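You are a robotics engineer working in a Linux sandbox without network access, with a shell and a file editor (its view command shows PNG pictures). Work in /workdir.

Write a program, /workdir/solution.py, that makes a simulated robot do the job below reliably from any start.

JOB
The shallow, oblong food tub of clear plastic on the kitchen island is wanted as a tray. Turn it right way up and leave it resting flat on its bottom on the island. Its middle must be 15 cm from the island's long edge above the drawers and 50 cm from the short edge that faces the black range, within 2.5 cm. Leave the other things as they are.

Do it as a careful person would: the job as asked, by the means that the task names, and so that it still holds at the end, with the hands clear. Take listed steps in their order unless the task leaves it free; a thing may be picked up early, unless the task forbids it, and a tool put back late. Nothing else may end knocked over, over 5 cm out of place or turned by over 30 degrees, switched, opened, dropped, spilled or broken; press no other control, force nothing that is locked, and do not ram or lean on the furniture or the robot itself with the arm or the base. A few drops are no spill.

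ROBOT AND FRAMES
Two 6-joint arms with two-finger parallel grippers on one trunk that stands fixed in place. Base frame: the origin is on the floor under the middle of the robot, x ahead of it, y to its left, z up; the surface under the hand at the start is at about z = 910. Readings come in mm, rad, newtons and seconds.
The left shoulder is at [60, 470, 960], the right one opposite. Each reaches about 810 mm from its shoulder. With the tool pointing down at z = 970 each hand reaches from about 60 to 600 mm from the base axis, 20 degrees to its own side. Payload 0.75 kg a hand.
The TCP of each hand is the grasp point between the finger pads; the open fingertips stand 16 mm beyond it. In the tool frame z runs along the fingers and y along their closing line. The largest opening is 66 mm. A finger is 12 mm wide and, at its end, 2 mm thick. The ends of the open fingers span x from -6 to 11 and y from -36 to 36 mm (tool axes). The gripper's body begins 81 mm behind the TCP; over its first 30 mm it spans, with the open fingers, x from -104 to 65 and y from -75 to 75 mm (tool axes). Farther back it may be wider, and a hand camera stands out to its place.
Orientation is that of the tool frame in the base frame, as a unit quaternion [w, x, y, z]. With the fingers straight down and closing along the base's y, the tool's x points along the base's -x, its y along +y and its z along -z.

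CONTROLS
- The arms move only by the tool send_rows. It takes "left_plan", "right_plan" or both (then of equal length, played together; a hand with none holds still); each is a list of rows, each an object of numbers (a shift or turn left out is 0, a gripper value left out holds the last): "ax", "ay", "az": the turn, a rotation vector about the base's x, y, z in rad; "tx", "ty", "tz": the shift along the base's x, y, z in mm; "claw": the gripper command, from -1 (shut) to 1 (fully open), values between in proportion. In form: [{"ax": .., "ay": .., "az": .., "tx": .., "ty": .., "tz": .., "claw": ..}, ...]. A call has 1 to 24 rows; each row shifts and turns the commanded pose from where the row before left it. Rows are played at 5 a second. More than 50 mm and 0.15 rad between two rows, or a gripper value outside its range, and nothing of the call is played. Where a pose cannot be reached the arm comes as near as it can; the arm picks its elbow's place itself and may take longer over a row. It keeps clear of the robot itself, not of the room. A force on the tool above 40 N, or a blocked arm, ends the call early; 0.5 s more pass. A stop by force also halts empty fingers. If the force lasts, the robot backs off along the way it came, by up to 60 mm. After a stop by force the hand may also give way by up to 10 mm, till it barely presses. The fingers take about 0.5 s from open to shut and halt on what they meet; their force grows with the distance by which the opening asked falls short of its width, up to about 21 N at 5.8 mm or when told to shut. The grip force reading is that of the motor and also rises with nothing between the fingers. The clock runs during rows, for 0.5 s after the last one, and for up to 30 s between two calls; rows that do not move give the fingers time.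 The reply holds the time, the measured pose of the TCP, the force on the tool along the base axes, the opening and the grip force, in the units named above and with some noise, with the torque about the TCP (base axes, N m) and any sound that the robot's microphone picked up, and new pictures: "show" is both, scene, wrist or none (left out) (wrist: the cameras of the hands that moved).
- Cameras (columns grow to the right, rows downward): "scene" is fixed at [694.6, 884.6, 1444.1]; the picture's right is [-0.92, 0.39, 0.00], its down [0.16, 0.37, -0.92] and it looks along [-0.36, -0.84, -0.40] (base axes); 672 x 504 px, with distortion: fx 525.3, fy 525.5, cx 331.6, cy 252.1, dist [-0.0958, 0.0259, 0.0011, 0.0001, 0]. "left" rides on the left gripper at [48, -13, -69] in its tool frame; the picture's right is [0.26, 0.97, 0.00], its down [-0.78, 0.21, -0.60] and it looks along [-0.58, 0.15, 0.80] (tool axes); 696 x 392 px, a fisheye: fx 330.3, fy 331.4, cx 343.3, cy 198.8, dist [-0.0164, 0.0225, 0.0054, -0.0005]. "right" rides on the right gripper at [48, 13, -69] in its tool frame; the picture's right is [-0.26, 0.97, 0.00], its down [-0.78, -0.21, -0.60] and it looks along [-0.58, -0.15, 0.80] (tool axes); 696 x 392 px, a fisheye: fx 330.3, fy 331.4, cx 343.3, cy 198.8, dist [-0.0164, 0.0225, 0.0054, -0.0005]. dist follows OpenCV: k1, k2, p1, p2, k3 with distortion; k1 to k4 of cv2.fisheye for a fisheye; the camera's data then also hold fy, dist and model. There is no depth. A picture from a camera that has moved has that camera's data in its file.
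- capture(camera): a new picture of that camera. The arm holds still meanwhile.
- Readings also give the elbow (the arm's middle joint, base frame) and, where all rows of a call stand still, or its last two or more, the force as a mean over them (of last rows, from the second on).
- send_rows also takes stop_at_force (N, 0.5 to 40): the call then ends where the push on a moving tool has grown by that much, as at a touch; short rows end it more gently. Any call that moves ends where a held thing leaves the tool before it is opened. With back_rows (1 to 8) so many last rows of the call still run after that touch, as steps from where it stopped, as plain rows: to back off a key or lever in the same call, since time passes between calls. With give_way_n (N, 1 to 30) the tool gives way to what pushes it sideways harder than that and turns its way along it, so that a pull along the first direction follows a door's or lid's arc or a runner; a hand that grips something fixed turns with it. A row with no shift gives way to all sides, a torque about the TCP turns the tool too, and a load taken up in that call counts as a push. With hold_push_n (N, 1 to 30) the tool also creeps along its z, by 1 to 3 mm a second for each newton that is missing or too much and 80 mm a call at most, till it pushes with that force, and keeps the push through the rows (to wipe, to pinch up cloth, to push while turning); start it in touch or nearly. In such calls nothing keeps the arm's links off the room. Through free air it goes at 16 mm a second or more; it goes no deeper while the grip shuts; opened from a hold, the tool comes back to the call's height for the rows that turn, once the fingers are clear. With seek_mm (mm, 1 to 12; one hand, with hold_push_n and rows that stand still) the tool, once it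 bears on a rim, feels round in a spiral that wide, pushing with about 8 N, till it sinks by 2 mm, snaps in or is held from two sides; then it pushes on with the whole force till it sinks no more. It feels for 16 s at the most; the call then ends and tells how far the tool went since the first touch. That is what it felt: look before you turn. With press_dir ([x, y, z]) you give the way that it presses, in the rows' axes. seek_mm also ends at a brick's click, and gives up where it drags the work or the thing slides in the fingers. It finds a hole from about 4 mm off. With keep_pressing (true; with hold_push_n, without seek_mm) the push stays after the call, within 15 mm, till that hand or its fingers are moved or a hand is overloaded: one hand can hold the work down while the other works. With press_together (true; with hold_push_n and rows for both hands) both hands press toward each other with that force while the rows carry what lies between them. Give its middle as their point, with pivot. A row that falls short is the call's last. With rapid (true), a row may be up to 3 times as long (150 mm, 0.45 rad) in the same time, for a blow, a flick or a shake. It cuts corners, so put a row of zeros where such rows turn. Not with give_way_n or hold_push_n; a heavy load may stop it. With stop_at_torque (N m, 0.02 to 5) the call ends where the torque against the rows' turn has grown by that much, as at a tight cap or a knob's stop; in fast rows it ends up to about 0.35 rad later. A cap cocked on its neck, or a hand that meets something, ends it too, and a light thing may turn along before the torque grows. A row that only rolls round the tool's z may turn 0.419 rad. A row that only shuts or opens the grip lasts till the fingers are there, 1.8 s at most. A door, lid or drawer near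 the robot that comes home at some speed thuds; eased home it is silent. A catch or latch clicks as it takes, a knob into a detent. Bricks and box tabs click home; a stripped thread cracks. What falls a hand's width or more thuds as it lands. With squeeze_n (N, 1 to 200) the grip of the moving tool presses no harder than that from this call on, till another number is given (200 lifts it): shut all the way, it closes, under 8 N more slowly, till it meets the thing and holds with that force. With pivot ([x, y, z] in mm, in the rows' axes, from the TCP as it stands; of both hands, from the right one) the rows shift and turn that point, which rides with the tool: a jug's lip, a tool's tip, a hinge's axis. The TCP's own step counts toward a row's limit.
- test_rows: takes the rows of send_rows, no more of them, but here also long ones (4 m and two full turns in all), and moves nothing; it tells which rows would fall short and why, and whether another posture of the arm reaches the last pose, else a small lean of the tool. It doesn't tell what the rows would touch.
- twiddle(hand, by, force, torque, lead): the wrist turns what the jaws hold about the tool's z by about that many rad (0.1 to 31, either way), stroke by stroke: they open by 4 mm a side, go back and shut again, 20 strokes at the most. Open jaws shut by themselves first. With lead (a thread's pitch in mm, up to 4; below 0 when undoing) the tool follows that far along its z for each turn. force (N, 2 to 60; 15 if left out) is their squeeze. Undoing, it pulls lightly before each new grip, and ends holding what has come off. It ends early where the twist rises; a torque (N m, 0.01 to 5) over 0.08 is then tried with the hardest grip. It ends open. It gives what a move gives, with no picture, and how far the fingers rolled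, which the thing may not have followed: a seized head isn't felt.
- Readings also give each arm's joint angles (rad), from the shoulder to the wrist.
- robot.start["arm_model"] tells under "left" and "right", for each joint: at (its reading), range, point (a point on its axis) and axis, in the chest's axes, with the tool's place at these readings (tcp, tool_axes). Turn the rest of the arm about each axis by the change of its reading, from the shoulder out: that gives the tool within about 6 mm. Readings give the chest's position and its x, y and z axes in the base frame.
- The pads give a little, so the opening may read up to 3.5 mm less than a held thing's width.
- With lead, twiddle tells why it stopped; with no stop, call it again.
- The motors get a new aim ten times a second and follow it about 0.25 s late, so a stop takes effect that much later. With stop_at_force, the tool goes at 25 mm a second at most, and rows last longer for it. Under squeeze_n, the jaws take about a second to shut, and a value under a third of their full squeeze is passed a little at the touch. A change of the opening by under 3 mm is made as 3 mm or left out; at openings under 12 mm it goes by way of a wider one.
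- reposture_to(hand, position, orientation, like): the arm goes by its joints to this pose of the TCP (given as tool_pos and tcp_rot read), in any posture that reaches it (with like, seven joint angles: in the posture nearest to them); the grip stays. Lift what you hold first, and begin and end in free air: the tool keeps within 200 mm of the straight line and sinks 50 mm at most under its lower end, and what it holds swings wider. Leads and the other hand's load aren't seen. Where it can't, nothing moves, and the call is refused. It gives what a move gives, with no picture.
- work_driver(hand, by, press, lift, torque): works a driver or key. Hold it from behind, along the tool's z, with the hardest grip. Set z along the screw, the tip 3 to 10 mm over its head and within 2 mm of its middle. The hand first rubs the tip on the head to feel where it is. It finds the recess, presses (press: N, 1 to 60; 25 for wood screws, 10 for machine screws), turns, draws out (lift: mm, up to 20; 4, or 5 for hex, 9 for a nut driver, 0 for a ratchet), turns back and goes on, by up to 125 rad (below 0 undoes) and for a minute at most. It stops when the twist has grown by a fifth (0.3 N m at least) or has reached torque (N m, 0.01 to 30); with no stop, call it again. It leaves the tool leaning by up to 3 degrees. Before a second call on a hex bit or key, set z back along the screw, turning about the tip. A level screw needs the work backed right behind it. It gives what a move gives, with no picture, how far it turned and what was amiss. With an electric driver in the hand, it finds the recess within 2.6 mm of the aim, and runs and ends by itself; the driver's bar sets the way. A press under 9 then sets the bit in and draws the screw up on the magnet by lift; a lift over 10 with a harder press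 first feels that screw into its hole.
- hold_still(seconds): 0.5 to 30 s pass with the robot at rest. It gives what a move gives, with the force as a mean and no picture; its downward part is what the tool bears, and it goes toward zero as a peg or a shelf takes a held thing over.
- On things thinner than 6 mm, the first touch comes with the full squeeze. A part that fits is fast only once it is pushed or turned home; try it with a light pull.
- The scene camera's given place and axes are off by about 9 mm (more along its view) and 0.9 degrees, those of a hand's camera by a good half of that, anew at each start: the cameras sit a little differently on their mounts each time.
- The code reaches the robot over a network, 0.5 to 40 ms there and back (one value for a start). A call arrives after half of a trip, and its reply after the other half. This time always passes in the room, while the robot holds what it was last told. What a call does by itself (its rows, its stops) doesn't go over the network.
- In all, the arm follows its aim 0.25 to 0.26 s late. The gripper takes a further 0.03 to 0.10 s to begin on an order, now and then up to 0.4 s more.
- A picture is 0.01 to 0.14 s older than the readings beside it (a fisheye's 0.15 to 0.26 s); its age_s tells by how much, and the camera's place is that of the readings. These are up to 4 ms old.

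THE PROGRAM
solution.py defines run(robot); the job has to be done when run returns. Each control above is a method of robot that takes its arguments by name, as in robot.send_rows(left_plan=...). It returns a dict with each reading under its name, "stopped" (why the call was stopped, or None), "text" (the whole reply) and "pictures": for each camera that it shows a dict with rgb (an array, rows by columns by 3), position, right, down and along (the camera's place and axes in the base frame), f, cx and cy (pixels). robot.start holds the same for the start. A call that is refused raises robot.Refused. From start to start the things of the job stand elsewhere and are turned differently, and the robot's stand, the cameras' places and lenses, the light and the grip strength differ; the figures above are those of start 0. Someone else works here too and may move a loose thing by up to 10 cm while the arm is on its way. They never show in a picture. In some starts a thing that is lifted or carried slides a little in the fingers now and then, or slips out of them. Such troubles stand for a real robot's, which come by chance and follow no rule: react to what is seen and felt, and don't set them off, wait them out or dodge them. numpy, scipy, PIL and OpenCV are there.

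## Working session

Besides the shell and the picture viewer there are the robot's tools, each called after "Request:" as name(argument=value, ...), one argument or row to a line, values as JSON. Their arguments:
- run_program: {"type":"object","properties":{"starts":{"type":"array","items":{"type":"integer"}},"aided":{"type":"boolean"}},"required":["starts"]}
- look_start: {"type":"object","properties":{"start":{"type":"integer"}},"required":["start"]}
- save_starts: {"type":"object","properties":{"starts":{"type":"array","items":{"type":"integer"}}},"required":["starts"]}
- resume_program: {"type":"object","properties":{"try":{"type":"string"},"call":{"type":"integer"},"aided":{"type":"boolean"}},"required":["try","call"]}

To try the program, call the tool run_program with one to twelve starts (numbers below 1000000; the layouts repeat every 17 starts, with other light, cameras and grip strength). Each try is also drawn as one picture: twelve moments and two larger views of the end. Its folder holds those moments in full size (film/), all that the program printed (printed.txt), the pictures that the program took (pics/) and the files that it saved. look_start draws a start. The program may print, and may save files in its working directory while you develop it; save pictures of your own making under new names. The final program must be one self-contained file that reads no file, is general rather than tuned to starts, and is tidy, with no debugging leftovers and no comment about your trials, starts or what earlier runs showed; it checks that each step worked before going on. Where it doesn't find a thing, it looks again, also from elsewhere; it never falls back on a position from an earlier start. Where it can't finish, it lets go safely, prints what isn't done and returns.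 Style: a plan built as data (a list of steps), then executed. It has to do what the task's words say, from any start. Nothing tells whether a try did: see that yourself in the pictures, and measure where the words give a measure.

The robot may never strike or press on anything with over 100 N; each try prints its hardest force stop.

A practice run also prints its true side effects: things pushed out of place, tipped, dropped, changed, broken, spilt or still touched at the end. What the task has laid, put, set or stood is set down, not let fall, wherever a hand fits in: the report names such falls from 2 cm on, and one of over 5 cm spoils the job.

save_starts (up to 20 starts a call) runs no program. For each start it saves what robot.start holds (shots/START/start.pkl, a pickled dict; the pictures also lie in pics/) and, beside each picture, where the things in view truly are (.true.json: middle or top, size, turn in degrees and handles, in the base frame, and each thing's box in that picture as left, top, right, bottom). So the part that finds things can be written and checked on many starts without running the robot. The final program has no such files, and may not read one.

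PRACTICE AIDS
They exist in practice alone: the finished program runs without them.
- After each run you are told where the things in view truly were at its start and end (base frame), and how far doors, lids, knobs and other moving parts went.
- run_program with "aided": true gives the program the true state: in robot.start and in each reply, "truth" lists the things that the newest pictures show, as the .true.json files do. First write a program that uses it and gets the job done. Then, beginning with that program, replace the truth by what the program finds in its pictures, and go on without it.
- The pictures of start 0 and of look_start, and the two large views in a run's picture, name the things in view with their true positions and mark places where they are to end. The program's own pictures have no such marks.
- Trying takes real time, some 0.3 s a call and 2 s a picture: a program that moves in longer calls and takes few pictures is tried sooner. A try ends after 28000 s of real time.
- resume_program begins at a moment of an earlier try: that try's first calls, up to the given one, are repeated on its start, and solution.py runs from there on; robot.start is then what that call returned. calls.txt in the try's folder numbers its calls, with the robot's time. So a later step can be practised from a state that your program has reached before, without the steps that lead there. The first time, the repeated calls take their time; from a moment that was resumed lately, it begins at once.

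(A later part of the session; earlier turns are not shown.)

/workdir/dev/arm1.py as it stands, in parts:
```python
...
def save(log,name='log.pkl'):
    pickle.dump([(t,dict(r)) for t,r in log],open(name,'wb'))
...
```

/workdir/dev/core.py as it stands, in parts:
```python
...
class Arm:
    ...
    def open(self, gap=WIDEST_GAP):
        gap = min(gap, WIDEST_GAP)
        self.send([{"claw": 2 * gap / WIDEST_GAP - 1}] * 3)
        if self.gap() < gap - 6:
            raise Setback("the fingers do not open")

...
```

```bash
cd /workdir; sed -n 420,937p solution.py
```

```text
def apart(tubs, count):
    """The first few of the tubs that lie at different places."""
    chosen = []
    for tub in tubs:
        if len(chosen) < count and all(length(tub.place - other.place) > 50 for other in chosen):
            chosen.append(tub)
    return chosen


def opening_evidence(views, pose):
    """Above 0 if the tub opens along its z, below if the other way: one layer is less pale than two."""
    spots = grid(span(0, HALF[0] - 10, 5), span(0, HALF[1] - 10, 5), [0.0])
    weighted, weight = 0, 1e-6
    for view in views:
        eye = pose.inverse().apply(view.pose.p)
        paleness = []
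        for side in (UP, -UP):
            face = spots + side * HALF
            other_face = face - (face - eye) * 2 * face[:, 2:] / (face[:, 2:] - eye[2] + 1e-6)
            pixels = view.project(pose.apply(face))
            alone = (np.abs(other_face[:, :2]) > HALF[:2] + 4).any(1) & (view.shows(pixels) > 0.9)
            paleness.append(sample(view.pale, pixels[alone]))
        count = min(map(len, paleness))
        if count >= 8:
            weighted += count * (np.median(paleness[1]) - np.median(paleness[0]))
            weight += count
    return weighted / weight


def facing_its_opening(views, tub):
    """A standing tub has the same outline both ways; in doubt it opens toward the robot."""
    toward_robot = tub.pose.R[:, 2] @ unit(-tub.place)
    if tub.tilt == STANDING and opening_evidence(views, tub.pose) + 0.08 * toward_robot < 0:
        return tub._replace(yaw=tub.yaw + np.pi)
    return tub


# ---------------------------------------------------------------------------------------- the arms

# A posture is: swing of the arm, rise of the upper arm, bend of the elbow, roll, pitch and spin.
LOWEST_POSTURE = np.array([-1.5, 0.25, 0.35, -2.8, 0.3, -2.93])
HIGHEST_POSTURE = np.array([1.5, 2.6, 2.6, 2.8, 2.1, 2.93])
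STRETCHED_TOOL = turn(Y * np.pi / 2)
HAND_HULL = np.vstack([grid([-6, 11], [-36, 36], [16]), grid([-25, 25], [-75, 75], [-81, -115]),
                       grid([-104, 65], [-25, 25], [-88]), grid([65], [-25, 25], [-69]),
                       grid([-118], [-25, 25], [-125]), grid([-35, 35], [-40, 40], [-200])])
TRAVEL_HEIGHT = 170
VANTAGES = [(170, 330), (210, 300), (250, 280), (300, 270), (360, 270), (430, 270)]
WIDEST_GAP = 66.0
HOLDING_FORCE = 6.0


def hand_height(pose):
    return pose.apply(HAND_HULL)[:, 2].min() - TOP


class Arm:
    """One arm. Poses given to it and taken from it are true ones: its joint errors are allowed for."""

    def __init__(self, robot, hand):
        self.robot, self.hand, self.reading = robot, hand, robot.start
        model = robot.start["arm_model"][hand]
        chain = np.array([*np.array(model["point"])[[1, 3, 5]], model["tcp"]])
        self.shoulder = chain[0] + robot.start["chest position"]
        self.bones = length(np.diff(chain, axis=0))
        self.errors = np.zeros(6)
        self.home = self.command = self.read_pose()
        self.camera = Camera(robot.start["pictures"][hand], self.home)

    def pose_at(self, posture):
        upper = turn(UP * posture[0]) @ turn(-Y * posture[1])
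        fore = upper @ turn(Y * posture[2])
        hand = fore @ turn(X * posture[3]) @ turn(Y * posture[4]) @ turn(X * posture[5])
        return Pose(self.shoulder + self.bones @ [upper[:, 0], fore[:, 0], hand[:, 0]], hand @ STRETCHED_TOOL)

    def posture(self, pose):
        """The posture for a pose, with the elbow up; a stretched one if the pose is too far."""
        upper, fore, hand = self.bones
        wrist = pose.p - hand * pose.R[:, 2] - self.shoulder
        bend = np.arccos(np.clip((wrist @ wrist - upper ** 2 - fore ** 2) / (2 * upper * fore), -1, 1))
        swing = np.arctan2(wrist[1], wrist[0])
        rise = np.arcsin(unit(wrist)[2]) + np.arctan2(fore * np.sin(bend), upper + fore * np.cos(bend))
        rest = (turn(UP * swing) @ turn(Y * (bend - rise))).T @ pose.R @ STRETCHED_TOOL.T
        return np.array([swing, rise, bend, np.arctan2(rest[1, 0], -rest[2, 0]),
                         np.arccos(np.clip(rest[0, 0], -1, 1)), np.arctan2(rest[0, 1], rest[0, 2])])

    def ease(self, poses):
        """The least bend of the elbow over the poses; 0 if one is out of reach or too near the counter."""
        postures = np.array([self.posture(pose) for pose in poses])
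        allowed = ((postures >= LOWEST_POSTURE) & (postures <= HIGHEST_POSTURE)).all()
        unbroken = (np.abs(np.diff(postures, axis=0)) < 2).all()
        return postures[:, 2].min() if allowed and unbroken and min(map(hand_height, poses)) > 5 else 0

    def read_pose(self):
        w, x, y, z = self.reading[self.hand + "_tcp_rot"]
        return Pose(self.reading[self.hand + "_tool_pos"], Rotation.from_quat([x, y, z, w]).as_matrix())

    def pose(self):
        return self.pose_at(self.posture(self.read_pose()) + self.errors)

    def aim(self):
        return self.pose_at(self.posture(self.command) + self.errors)

    def gap(self):
        return self.reading[self.hand + "_finger_gap"]

    def send(self, rows, **options):
        self.reading = self.robot.send_rows(**{self.hand + "_plan": rows}, **options)
        if self.reading["stopped"]:
            self.command = self.read_pose()
            raise Setback(self.reading["stopped"])

    def is_squeezing(self):
        return self.reading[self.hand + "_grip_force"] > HOLDING_FORCE

    def shut(self):
        self.send([{"claw": -1.0}] * 3)

    def open(self, gap=WIDEST_GAP):
        gap = min(gap, WIDEST_GAP)
        self.send([{"claw": 2 * gap / WIDEST_GAP - 1}] * 3)
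        if self.gap() < gap - 6:
            raise Setback("the fingers do not open")

    def follow(self, path, pace, **options):
        """Move through the poses, by a pace for each row at most, and come to rest."""
        commands = evenly([self.command] + [self.pose_at(self.posture(pose) - self.errors) for pose in path], pace)
        commands += commands[-1:] * 2
        for first in range(0, len(commands) - 1, 24):
            part = commands[first:first + 25]
            self.send([dict(zip(("tx", "ty", "tz", "ax", "ay", "az"), np.concatenate(a.to(b)).tolist()))
                       for a, b in zip(part, part[1:])], **options)
            self.command = part[-1]
        shift, spin = self.read_pose().to(self.command)
        if length(shift) > 45 or length(spin) > 0.25:
            self.command = self.read_pose()
            raise Setback("the hand did not get where it was sent")

    def reset_command(self):
        """After a stop it is not known just where the command lies; an absolute move settles that."""
        pose = self.read_pose()
        self.reading = self.robot.reposture_to(
            hand=self.hand, position=self.reading[self.hand + "_tool_pos"],
            orientation=self.reading[self.hand + "_tcp_rot"], like=self.reading[self.hand + "_joint angles"])
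        self.command = pose

    def travel(self, goal):
        """Go to a pose joint by joint, arching over the things on the counter."""
        start, end = self.posture(self.aim()), self.posture(goal)
        needed = min(hand_height(self.aim()), hand_height(goal), TRAVEL_HEIGHT) - 1
        for arch in np.arange(0, 0.6, 0.05):
            path = [self.pose_at(start + (end - start) * share + arch * np.sin(np.pi * share) * np.eye(6)[1])
                    for share in np.linspace(0, 1, 31)]
            if min(map(hand_height, path)) >= needed:
                return self.follow(path, 40)
        raise Setback("there is no clear way for the hand")

    def rise(self):
        """Lift the hand to the height of travel, drawing it in a little."""
        missing = TRAVEL_HEIGHT - hand_height(self.aim())
        if missing > 10:
            inward = unit((self.shoulder - self.aim().p) * LEVEL)
            self.follow([self.aim().moved(missing * (UP + 0.4 * inward))], 25)

    def vantage(self, spot, swing):
        """A pose from which the camera sees the spot between the fingers, or None."""
        ahead = turn(UP * swing) @ unit((spot - self.shoulder) * LEVEL)
        for (back, height), down in itertools.product(VANTAGES, (X, ahead)):
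            eye = spot * LEVEL - back * ahead + (TOP + height) * UP
            along = unit(spot - eye)
            right = unit(np.cross(down, along))
            pose = Pose(eye, np.column_stack([right, np.cross(along, right), along])) @ self.camera.mount.inverse()
            if self.ease([pose]) > 0.5:
                return pose
        return None

    def picture(self):
        return self.robot.capture(camera=self.hand)["pictures"][self.hand]["rgb"]


# ---------------------------------------------------------------------------------- choosing a grip

GRIP_DEPTH = 14
CARRY_HEIGHT = 38

# Out of the opening, up, and toward the shoulder, from where the hand grips.
HOVER, NEAR, READY = (70, 150, 45), (70, 70, 0), (48, 12, 0)

# The grip is the hand's pose in the tub's frame, and the swing is how far the tub turns about the
# vertical. In a watched move the camera has the tub in view as the hand comes near.
Move = namedtuple("Move", "arm grip swing watched")


def grips():
    """All ways to pinch the middle of a wall through the opening, with the fingers leaning along it."""
    for normal, lean, side in itertools.product((X, -X, Y, -Y), np.radians(span(0, 45, 15)), (1, -1)):
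        along = np.cross(UP, normal)
        y, z = side * normal, along * np.sin(lean) - UP * np.cos(lean)
        point = normal * (HALF - 1) + UP * (HALF[2] - GRIP_DEPTH) - along * 7 * np.sin(lean)
        yield Pose(point, np.column_stack([np.cross(y, z), y, z]))


def stand_off(arm, tub, grip, distances):
    out, up, back = distances
    hand, opening = tub.pose @ grip, tub.pose.R[:, 2]
    return hand.moved(out * opening + up * (1 - 0.7 * opening[2]) * UP + back * unit((arm.shoulder - hand.p) * LEVEL))


def carry_path(tub, grip, swing, goal):
    """The tub's poses from just off its rest to just over the goal, with the wrist on a straight line."""
    wrist = grip.apply(-200 * UP)
    first = tub.pose.moved(50 * tub.pose.R[:, 2] * LEVEL).apply(wrist)
    last = Tub(goal, tub.yaw + swing, 0).pose.apply(wrist)
    path = []
    for share in np.linspace(0, 1, 21):
        pose = Tub((0, 0), tub.yaw + swing * share, tub.tilt * max(0, 1 - 1.3 * share)).pose
        path.append(pose.moved((first + (last - first) * share - pose.apply(wrist)) * LEVEL + CARRY_HEIGHT * UP))
    return path


def keeps_in_front(path, tub, island):
    """Whether the carried tub stays out of the part of the island behind its rest, where other things stand."""
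    def depth(pose):
        local = island.inverse() @ pose
        return local.p[0] + np.abs(local.R[0]) @ HALF

    return max(map(depth, path)) <= max(depth(tub.pose), PLACE[0] + length(HALF)) + 8


def choose_move(arms, tub, island):
    """The easiest move whose looks, grip, carry and set-down all lie within reach; the first arm is preferred."""
    goal = island.apply(PLACE)
    rated = []
    for arm, grip in itertools.product(arms, grips()):
        hand = tub.pose @ grip
        steepness = -(hand @ arm.camera.mount).R[2, 2]
        ease = arm.ease([stand_off(arm, tub, grip, distances) for distances in (HOVER, NEAR, READY)] + [hand])
        if not ease:
            continue
        for swing in np.radians(span(0, 150, 10)):
            ease_there = arm.ease([Tub(goal, tub.yaw + swing, 0).pose @ grip])
            if ease_there:
                rating = min(ease, 0.8) + min(ease_there, 1.0) + 2 * steepness - 0.1 * abs(swing) + (arm is arms[0])
                rated.append((rating, Move(arm, grip, swing, steepness > 0.88)))
    for _, move in sorted(rated, key=lambda pair: -pair[0]):
        path = carry_path(tub, move.grip, move.swing, goal)
        if keeps_in_front(path, tub, island) and move.arm.ease([pose @ move.grip for pose in path]):
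            return move
    raise Setback("no hand can take the tub as it lies")


# ----------------------------------------------------------------------------------------- the job

EDGE_SPOTS = [(430, 30), (440, 230), (370, 360), (350, 120), (480, 420)]
TUB_SPOTS = grid([300, 130], [-300, -500, -120, -680], [0.0])
SAME_PLACE = 15

# The supports from which a fit counts.
EDGE_SEEN, TUB_HINTED, TUB_LIKELY, TUB_SEEN = 0.2, 0.33, 0.44, 0.55


def is_convincing(tubs):
    """Whether the best fit is good, or is likely and well ahead of the next."""
    best, second = [*(tub.support for tub in tubs), 0, 0][:2]
    return best > TUB_SEEN or best > max(TUB_LIKELY, second + 0.12)


class Job:
    """What is known of the island and the tub, and the steps that act on it."""

    def __init__(self, robot):
        self.arms = [Arm(robot, hand) for hand in ("left", "right")]
        self.chart = Chart()
        self.island = None
        self.tub = None
        self.tub_seen = False
        self.lost_from_sight = []
        self.move = None
        self.engaged = False

    @property
    def arm(self):
        return self.arms[0]

    def use(self, arm):
        if arm is not self.arm:
            self.park()
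            self.arms.reverse()

    def park(self):
        self.arm.travel(self.arm.home)

    def look(self):
        view = View(self.arm, self.arm.picture(), self.island)
        self.chart.add(view)
        if self.island:
            self.island, _ = refine_island(self.chart.anchors, self.island)
        return view

    def look_at(self, spot, swing=0.0):
        for arm in self.arms:
            pose = arm.vantage(spot, swing)
            if pose:
                self.use(arm)
                arm.travel(pose)
                return self.look()
        return None

    def miss(self):
        return length((self.tub.place - self.island.apply(PLACE)) * LEVEL)

    def on_island(self, place):
        inward, toward_range, _ = self.island.inverse().apply(place)
        return inward > 0 > toward_range

    def find_island(self):
        if self.island:
            return
        self.chart = Chart()
        for spot in EDGE_SPOTS:
            if self.look_at(np.array([*spot, TOP])):
                self.chart.anchor_latest()
            if sum(len(link.first_rays) for link in self.chart.links) >= 30:
                island, support = search_island(self.chart.anchors)
                if support > EDGE_SEEN:
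                    self.island = island
                    return
        raise Setback("the edges are not to be seen")

    def find_tub(self):
        """Look where the tub should be, then all over, till two views from different sides agree on it."""
        if self.tub_seen:
            return
        expected = [self.tub.pose.p] if self.tub else []
        for spot in expected + list(self.island.apply(TUB_SPOTS)):
            view = self.look_at(spot, -0.35)
            hints = search_tub([view], spot, 220, np.linspace(0, STANDING, 3)) if view else []
            hints = [hint for hint in hints if hint.support > TUB_HINTED and self.on_island(hint.place)]
            if any(self.confirm(hint, view) for hint in apart(hints, 2)):
                return
        raise Setback("the tub is not to be seen")

    def confirm(self, hint, view):
        views = [view]
        for swing in (0.35, -0.15):
            views = list(filter(None, [views[-1], self.look_at(hint.pose.p, swing)]))
            tubs = search_tub(views, hint.place, 60, np.linspace(0, STANDING, 7))
            if len(views) == 2 and is_convincing(tubs):
                self.tub, self.tub_seen = facing_its_opening(views, tubs[0]), True
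                break
        return self.tub_seen

    def choose_grip(self):
        """If the tub was lost from sight where it still is, the close looks are no good there."""
        self.tub_seen = False
        self.move = choose_move(self.arms, self.tub, self.island)
        if any(length(self.tub.place - place) < SAME_PLACE for place in self.lost_from_sight):
            self.move = self.move._replace(watched=False)
        self.use(self.move.arm)

    def hover(self):
        self.arm.travel(stand_off(self.arm, self.tub, self.move.grip, HOVER))
        self.follow_tub()

    def approach(self, distances):
        self.arm.follow([stand_off(self.arm, self.tub, self.move.grip, distances)], 25)
        self.follow_tub()

    def follow_tub(self):
        """Measure the tub anew, and check that it has not been moved."""
        if not self.move.watched:
            return
        views, before = [self.look()], self.tub
        tubs = search_tub(views, before.place, 120, [before.tilt], span(before.yaw, 0.6, 0.15))
        best = max([refine_tub(views, before), *tubs], key=lambda tub: tub.support)
        if best.support < TUB_SEEN:
            self.lost_from_sight.append(before.place)
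            raise Setback("the tub is not seen where it was")
        self.tub = best
        if length(self.tub.place - before.place) > SAME_PLACE or abs(self.tub.yaw - before.yaw) > 0.15:
            raise Setback("the tub has been moved")

    def straddle(self):
        goal, opening = self.tub.pose @ self.move.grip, self.tub.pose.R[:, 2]
        self.engaged = True
        self.arm.follow([goal], 10)
        if (self.arm.pose().p - goal.p) @ opening > 8:
            self.arm.follow([goal.moved(-6 * opening)], 4)
        if (self.arm.pose().p - goal.p) @ opening > 12:
            raise Setback("the fingers do not get in")

    def pinch(self):
        """Shut the fingers. That draws the wall between them; along the wall the tub stays put."""
        self.arm.shut()
        self.check_hold()
        grip = self.move.grip
        off = self.tub.pose.inverse().apply(self.arm.pose().p) - grip.p
        self.move = self.move._replace(grip=grip.moved(off - (off @ grip.R[:, 1]) * grip.R[:, 1]))

    def check_hold(self):
        if not self.arm.is_squeezing():
            self.arm.shut()
        if not 0.8 < self.arm.gap() < 8:
            raise Setback("the wall is not between the fingers")

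    def carry(self, part, pace):
        path = carry_path(self.tub, self.move.grip, self.move.swing, self.island.apply(PLACE))
        self.arm.follow([pose @ self.move.grip for pose in path[part]], pace)
        self.check_hold()

    def held_pose(self, hand):
        return hand @ self.move.grip.inverse()

    def held_height(self, hand):
        pose = self.held_pose(hand)
        return pose.p[2] - np.abs(pose.R[2]) @ HALF - TOP

    def set_down(self):
        """Lower the tub till it is down; a stop at the touch is as good as the end of the way."""
        aim = self.arm.aim()
        with contextlib.suppress(Setback):
            self.arm.follow([aim.moved(-(self.held_height(aim) + 4) * UP)], 5, stop_at_force=25)
        if self.held_height(self.arm.pose()) > 18:
            raise Setback("the tub does not get down to the counter")

    def release(self):
        if self.engaged:
            self.tub = self.tub._replace(place=self.held_pose(self.arm.pose()).p * LEVEL)
            self.arm.open(self.arm.gap() + 24)

    def withdraw(self):
        if self.engaged:
            self.engaged = False
            aim = self.arm.aim()
            self.arm.follow([aim.moved(60 * self.held_pose(aim).R[:, 2] + 15 * UP)], 15)

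    def lift_hand(self):
        self.arm.rise()

    def open_hand(self):
        if self.arm.gap() < WIDEST_GAP - 2:
            self.arm.open()

    def reset_command(self):
        self.arm.reset_command()

    def check_place(self):
        if self.tub.tilt:
            raise Setback("the tub does not lie flat")
        if self.miss() > PLACE_TOLERANCE:
            raise Setback(f"the tub lies {self.miss():.0f} mm off its place")

    def put_down_what_is_held(self):
        if self.engaged and self.arm.gap() > 0.8 and self.arm.is_squeezing():
            self.set_down()


Step = namedtuple("Step", "name action arguments", defaults=[()])

LETTING_GO = [
    Step("release the wall", Job.release),
    Step("draw the fingers out", Job.withdraw),
    Step("lift the hand clear", Job.lift_hand),
    Step("open the hand", Job.open_hand),
]

PLAN = [
    Step("find the island's edges", Job.find_island),
    Step("find the tub", Job.find_tub),
    Step("choose a grip", Job.choose_grip),
    Step("hover over the tub", Job.hover),
    Step("come near the tub", Job.approach, (NEAR,)),
    Step("line up with its wall", Job.approach, (READY,)),
    Step("straddle the wall", Job.straddle),
    Step("pinch the wall", Job.pinch),
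    Step("lift the tub", Job.carry, (slice(0, 1), 12)),
    Step("turn it right way up and carry it", Job.carry, (slice(1, None), 16)),
    Step("set it down", Job.set_down),
    *LETTING_GO,
    Step("look at the tub", Job.find_tub),
    Step("check its place", Job.check_place),
]

RECOVERY = [
    Step("put down what is held", Job.put_down_what_is_held),
    *LETTING_GO,
    Step("reset the arm's command", Job.reset_command),
]

ENDING = [Step("take the hand away", Job.park)]


def execute(steps, job, robot):
    """Carry out the steps up to the first that fails, and tell what went wrong, if anything."""
    for step in steps:
        try:
            step.action(job, *step.arguments)
        except (Setback, robot.Refused) as setback:
            trouble = f"{step.name}: {setback}".splitlines()[0]
            print("Setback at", trouble)
            return trouble
    return None


def run(robot):
    job = Job(robot)
    for _ in range(ATTEMPTS):
        trouble = execute(PLAN, job, robot)
        if not trouble:
            print(f"Done: the tub rests flat on its bottom, {job.miss():.0f} mm from its place.")
            break
        for step in RECOVERY:
            execute([step], job, robot)
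    else:
        print(f"Not done: the tub is not known to rest on its bottom at its place ({trouble}).")
    execute(ENDING, job, robot)
```

```bash
cd /workdir; python3 - <<'E'
import glob
from PIL import Image, ImageDraw
ds=sorted(glob.glob('runs/020_start600*'))
W,H=696,392
m=Image.new('RGB',(W*3,H*4))
for k,d in enumerate(ds):
    f=sorted(glob.glob(d+'/pics/*_left.png'))[-1]
    im=Image.open(f).convert('RGB'); ImageDraw.Draw(im).text((8,8),d[-5:]+' '+f[-12:],fill=(255,0,0))
    m.paste(im,((k%3)*W,(k//3)*H))
m.save('/tmp/m020.png')
fs=sorted(glob.glob('runs/020_start60005/pics/*_left.png'))[1:]
m=Image.new('RGB',(W*3,H*4))
for k,f in enumerate(fs):
    im=Image.open(f).convert('RGB'); ImageDraw.Draw(im).text((8,8),f[-12:],fill=(255,0,0))
    m.paste(im,((k%3)*W,(k//3)*H))
m.save('/tmp/m60005.png')
E
for d in runs/020_start600*; do echo $d $(wc -l < $d/calls.txt) $(cat $d/printed.txt); done
```

```text
runs/020_start60001 30 Done: the tub rests flat on its bottom, 1 mm from its place.
runs/020_start60002 30 Done: the tub rests flat on its bottom, 4 mm from its place.
runs/020_start60003 30 Done: the tub rests flat on its bottom, 2 mm from its place.
runs/020_start60004 30 Done: the tub rests flat on its bottom, 2 mm from its place.
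runs/020_start60005 32 Done: the tub rests flat on its bottom, 6 mm from its place.
runs/020_start60006 30 Done: the tub rests flat on its bottom, 4 mm from its place.
runs/020_start60007 30 Done: the tub rests flat on its bottom, 8 mm from its place.
runs/020_start60008 30 Done: the tub rests flat on its bottom, 4 mm from its place.
runs/020_start60009 30 Done: the tub rests flat on its bottom, 10 mm from its place.
runs/020_start60010 30 Done: the tub rests flat on its bottom, 5 mm from its place.
runs/020_start60011 30 Done: the tub rests flat on its bottom, 5 mm from its place.
runs/020_start60012 30 Done: the tub rests flat on its bottom, 6 mm from its place.
```

View /tmp/m020.png

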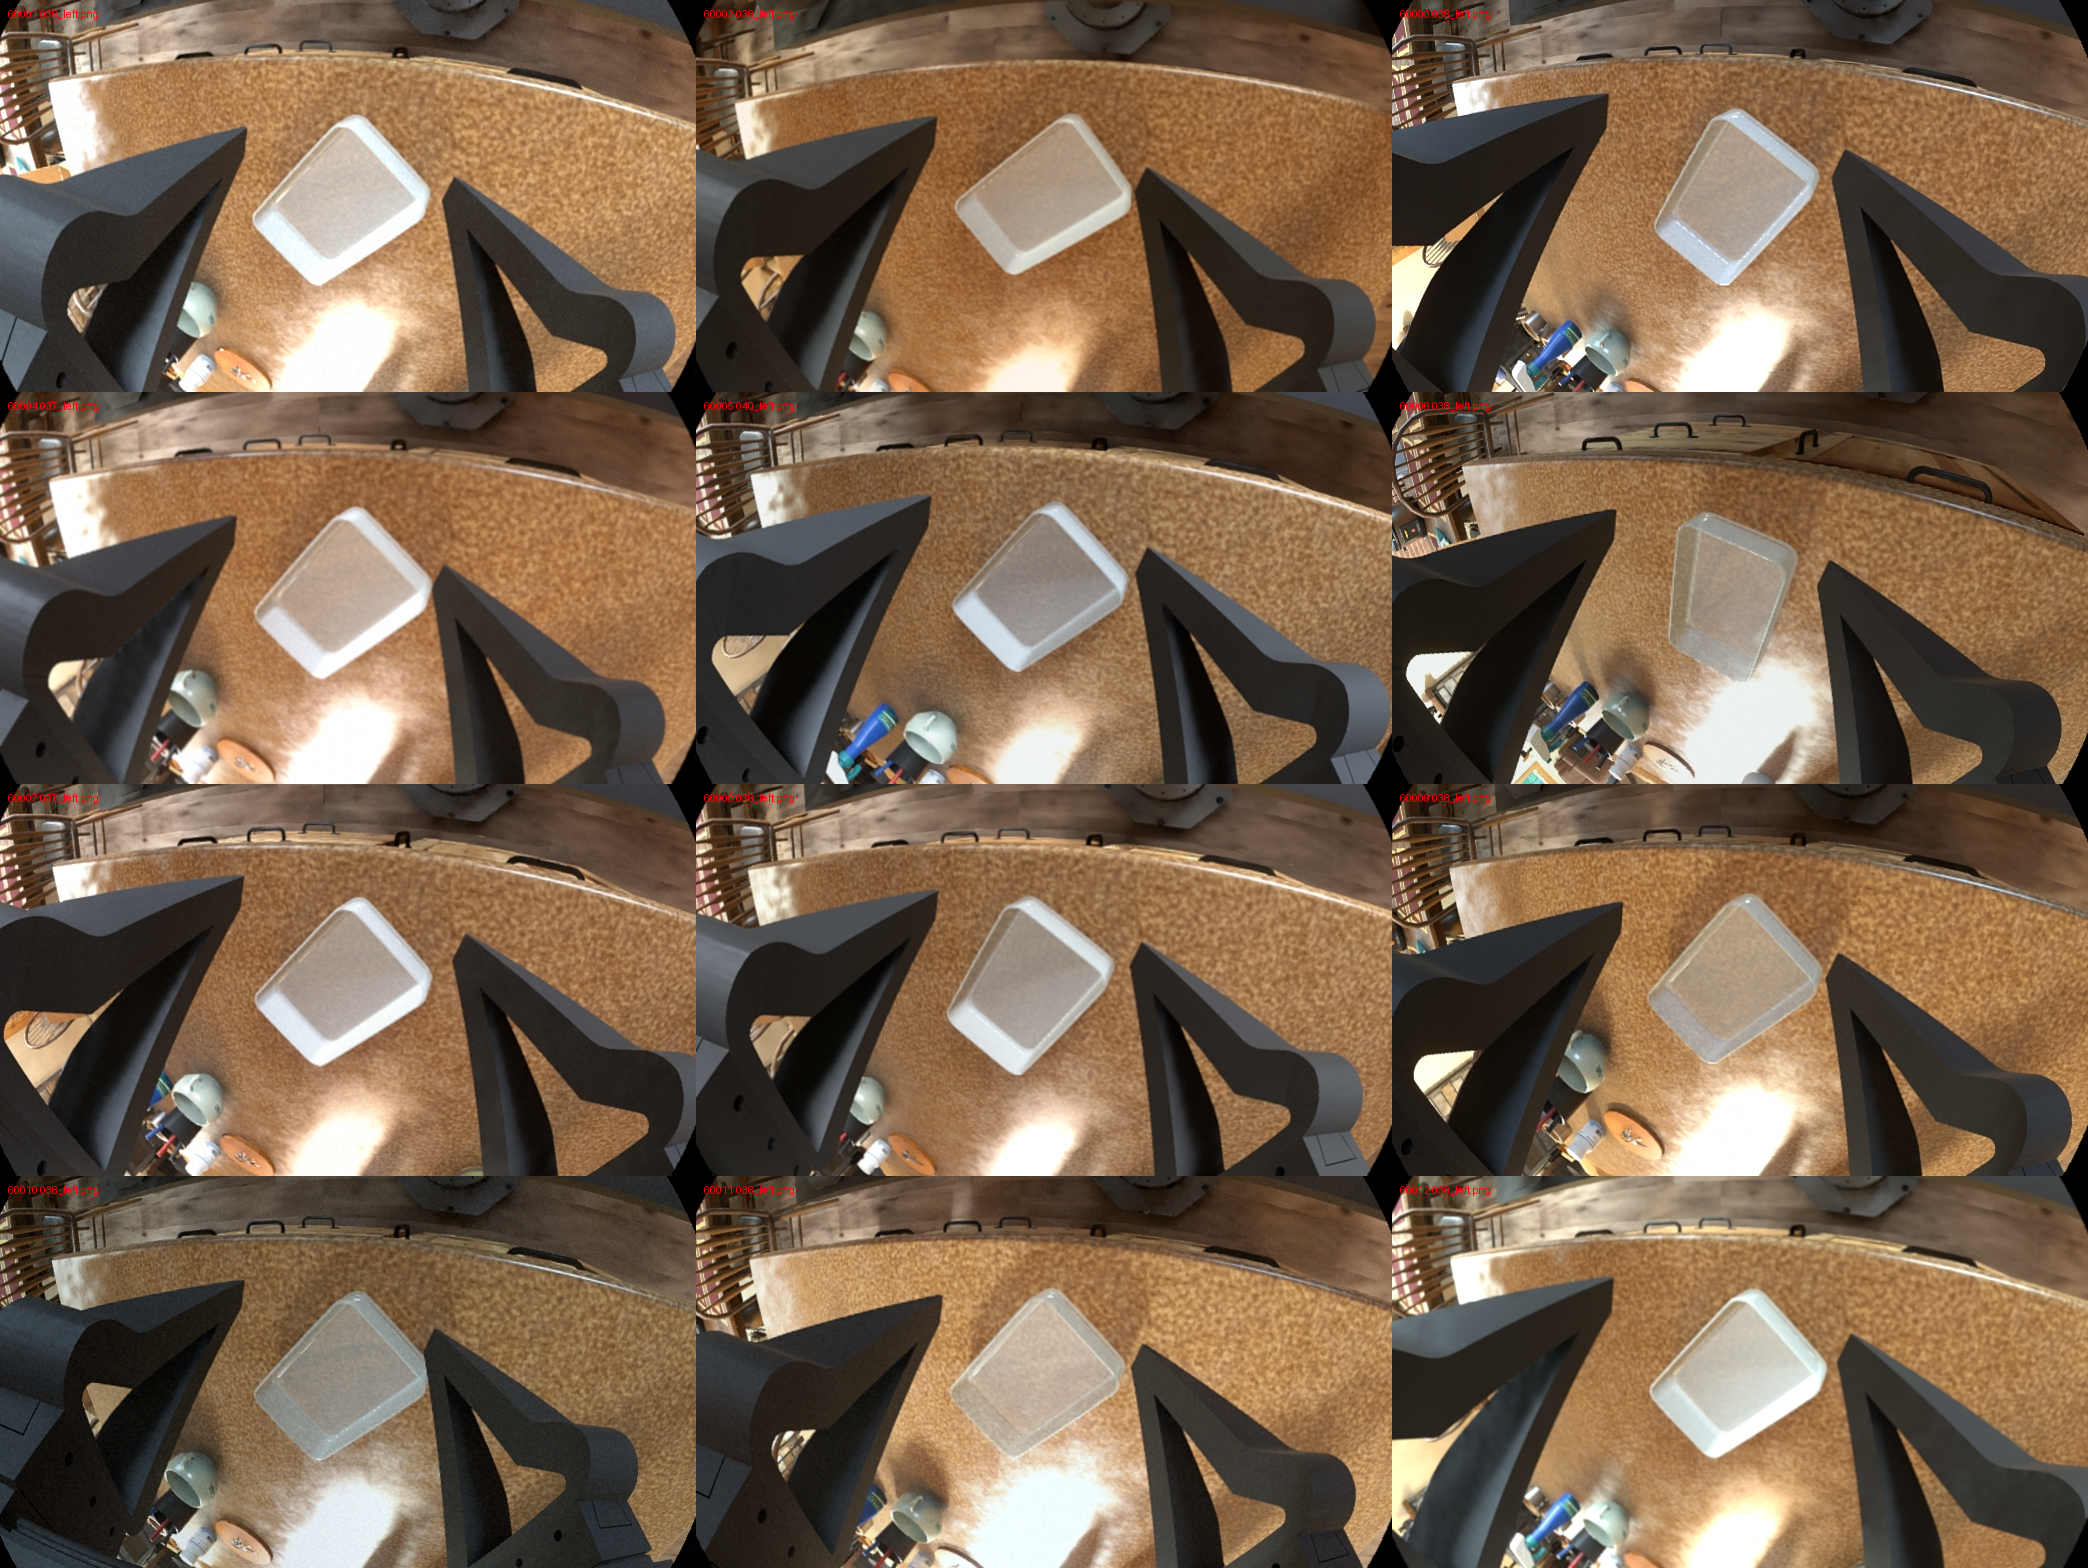

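View /tmp/m60005.png

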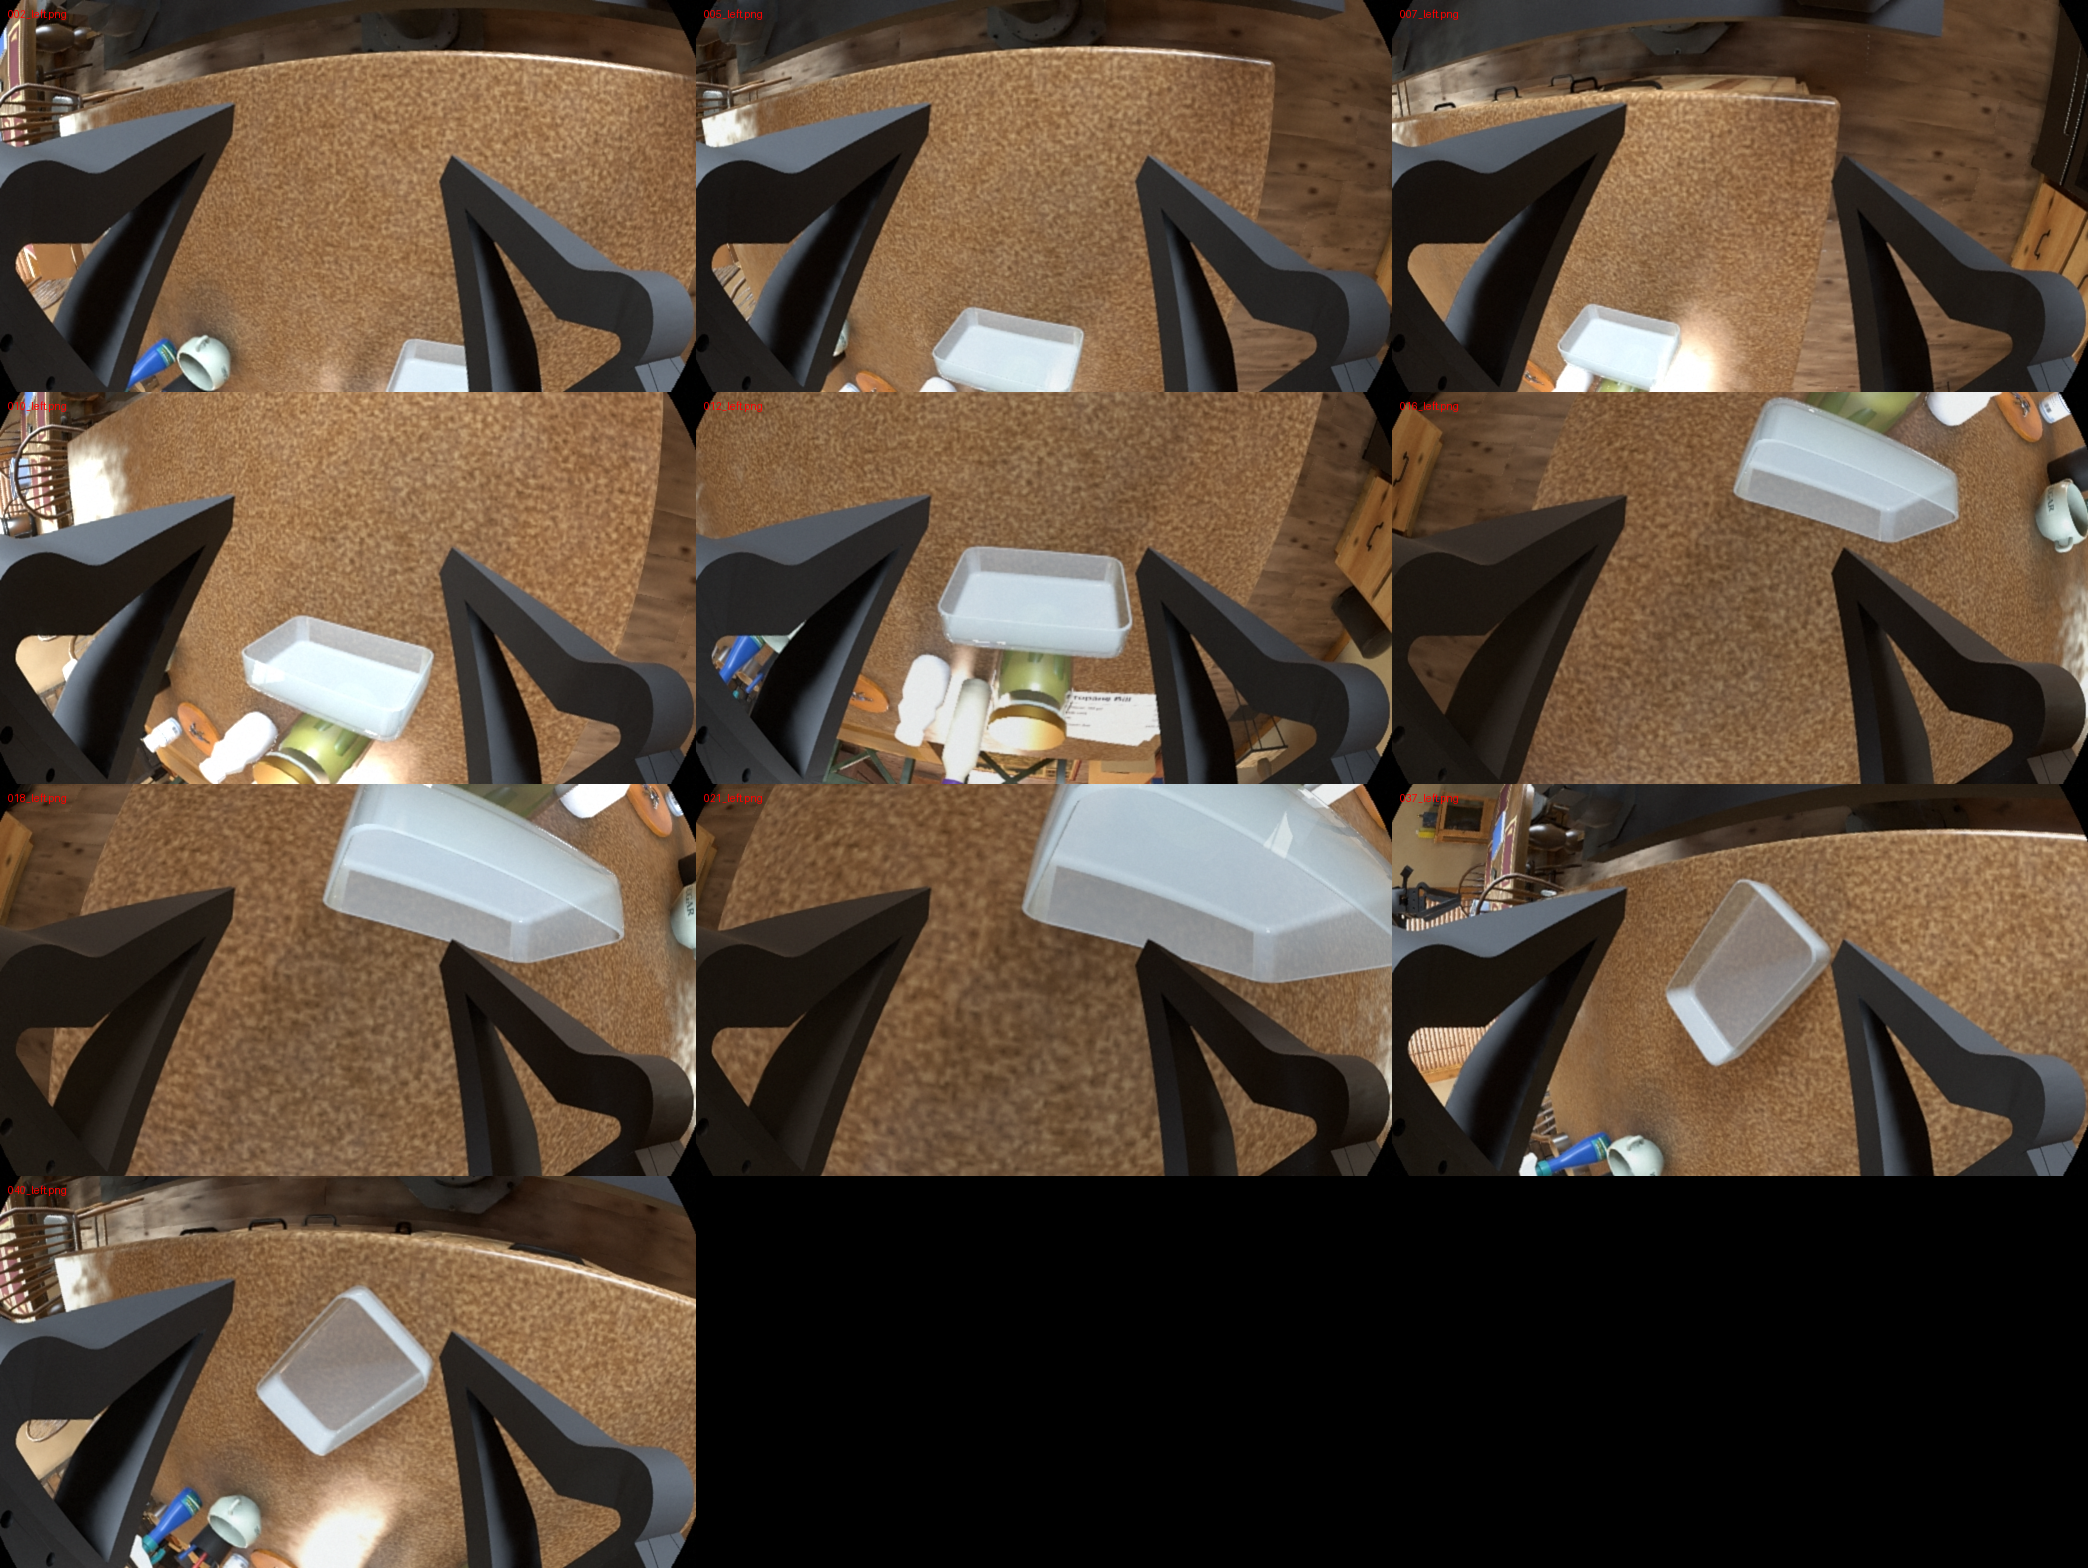

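```bash
cd /workdir; ls runs/020_start60005/film; python3 - <<'E'
import glob
from PIL import Image
for f in sorted(glob.glob('runs/020_start60005/film/*')):
    try: print(f, Image.open(f).size)
    except Exception as e: print(f,'-')
print(Image.open('runs/020_start60005/film.png').size)
E
```

```text
00_0s.png
01_5s.png
02_11s.png
03_23s.png
04_30s.png
05_37s.png
06_42s.png
07_47s.png
08_53s.png
09_61s.png
10_67s.png
11_68s.png
runs/020_start60005/film/00_0s.png (640, 400)
runs/020_start60005/film/01_5s.png (640, 400)
runs/020_start60005/film/02_11s.png (640, 400)
runs/020_start60005/film/03_23s.png (640, 400)
runs/020_start60005/film/04_30s.png (640, 400)
runs/020_start60005/film/05_37s.png (640, 400)
runs/020_start60005/film/06_42s.png (640, 400)
runs/020_start60005/film/07_47s.png (640, 400)
runs/020_start60005/film/08_53s.png (640, 400)
runs/020_start60005/film/09_61s.png (640, 400)
runs/020_start60005/film/10_67s.png (640, 400)
runs/020_start60005/film/11_68s.png (640, 400)
(1280, 1000)
```

View /workdir/runs/020_start60005/film.png

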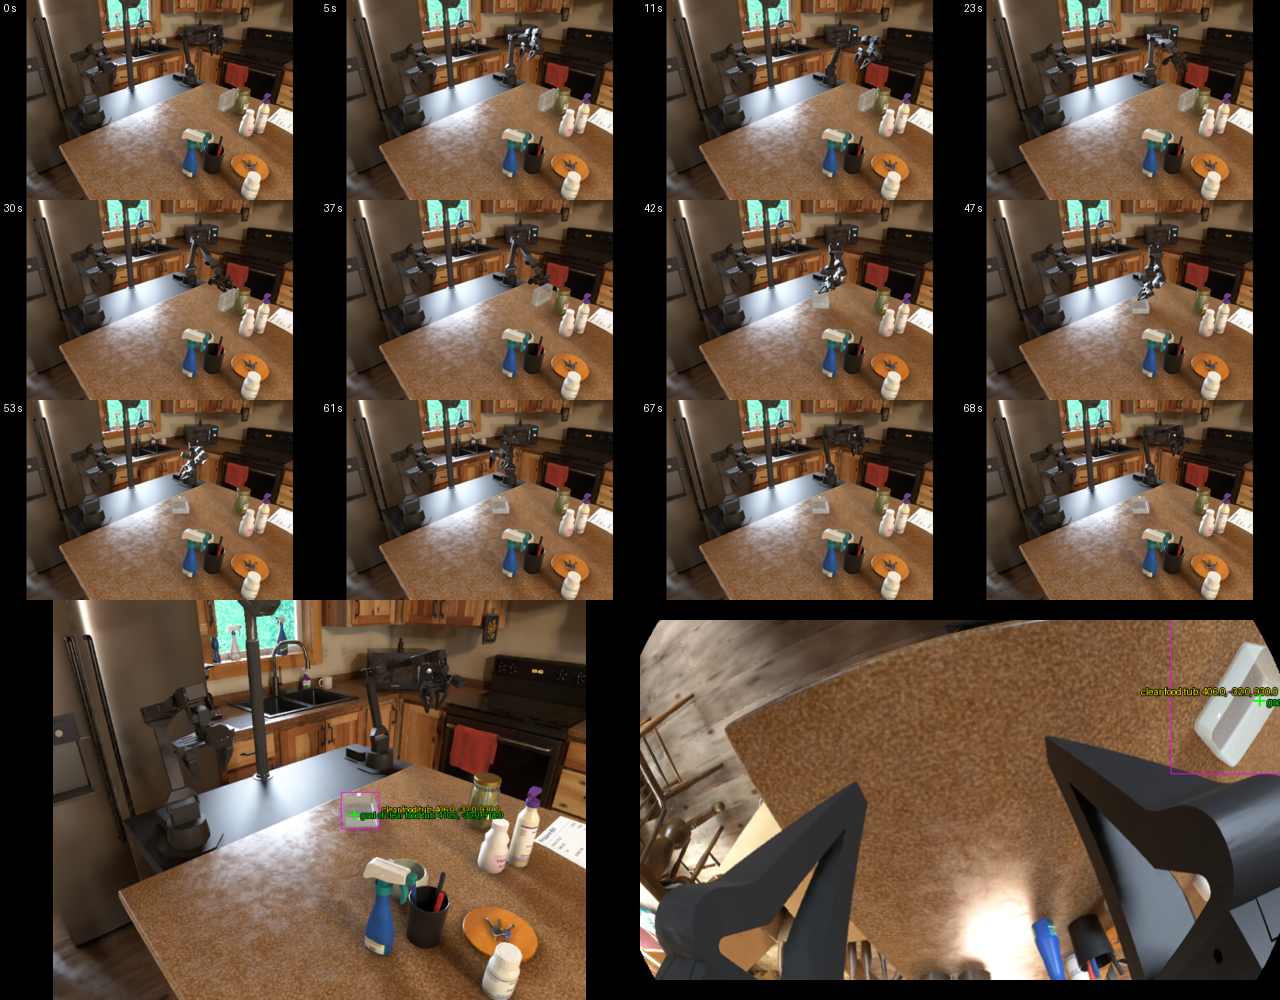

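```bash
cd /workdir; python3 - <<'E'
import glob
from PIL import Image, ImageDraw
ds=sorted(glob.glob('runs/020_start600*'))
m=Image.new('RGB',(4*480,3*540))
for k,d in enumerate(ds):
    im=Image.open(d+'/film.png').convert('RGB').crop((1120,615,1280,795)).resize((480,540),Image.LANCZOS)
    ImageDraw.Draw(im).text((6,6),d[-5:],fill=(255,0,0))
    m.paste(im,((k%4)*480,(k//4)*540))
m.save('/tmp/side020.png')
m=Image.new('RGB',(4*480,3*480))
for k,d in enumerate(ds):
    f=sorted(glob.glob(d+'/pics/*_left.png'))[-2]
    im=Image.open(f).convert('RGB').crop((230,70,470,310)).resize((480,480),Image.LANCZOS)
    ImageDraw.Draw(im).text((6,6),d[-5:],fill=(255,0,0))
    m.paste(im,((k%4)*480,(k//4)*480))
m.save('/tmp/side020b.png')
E
cmp solution.py runs/020_start60012/solution.py && echo "solution.py is the tried version"
```

```text
solution.py is the tried version
```

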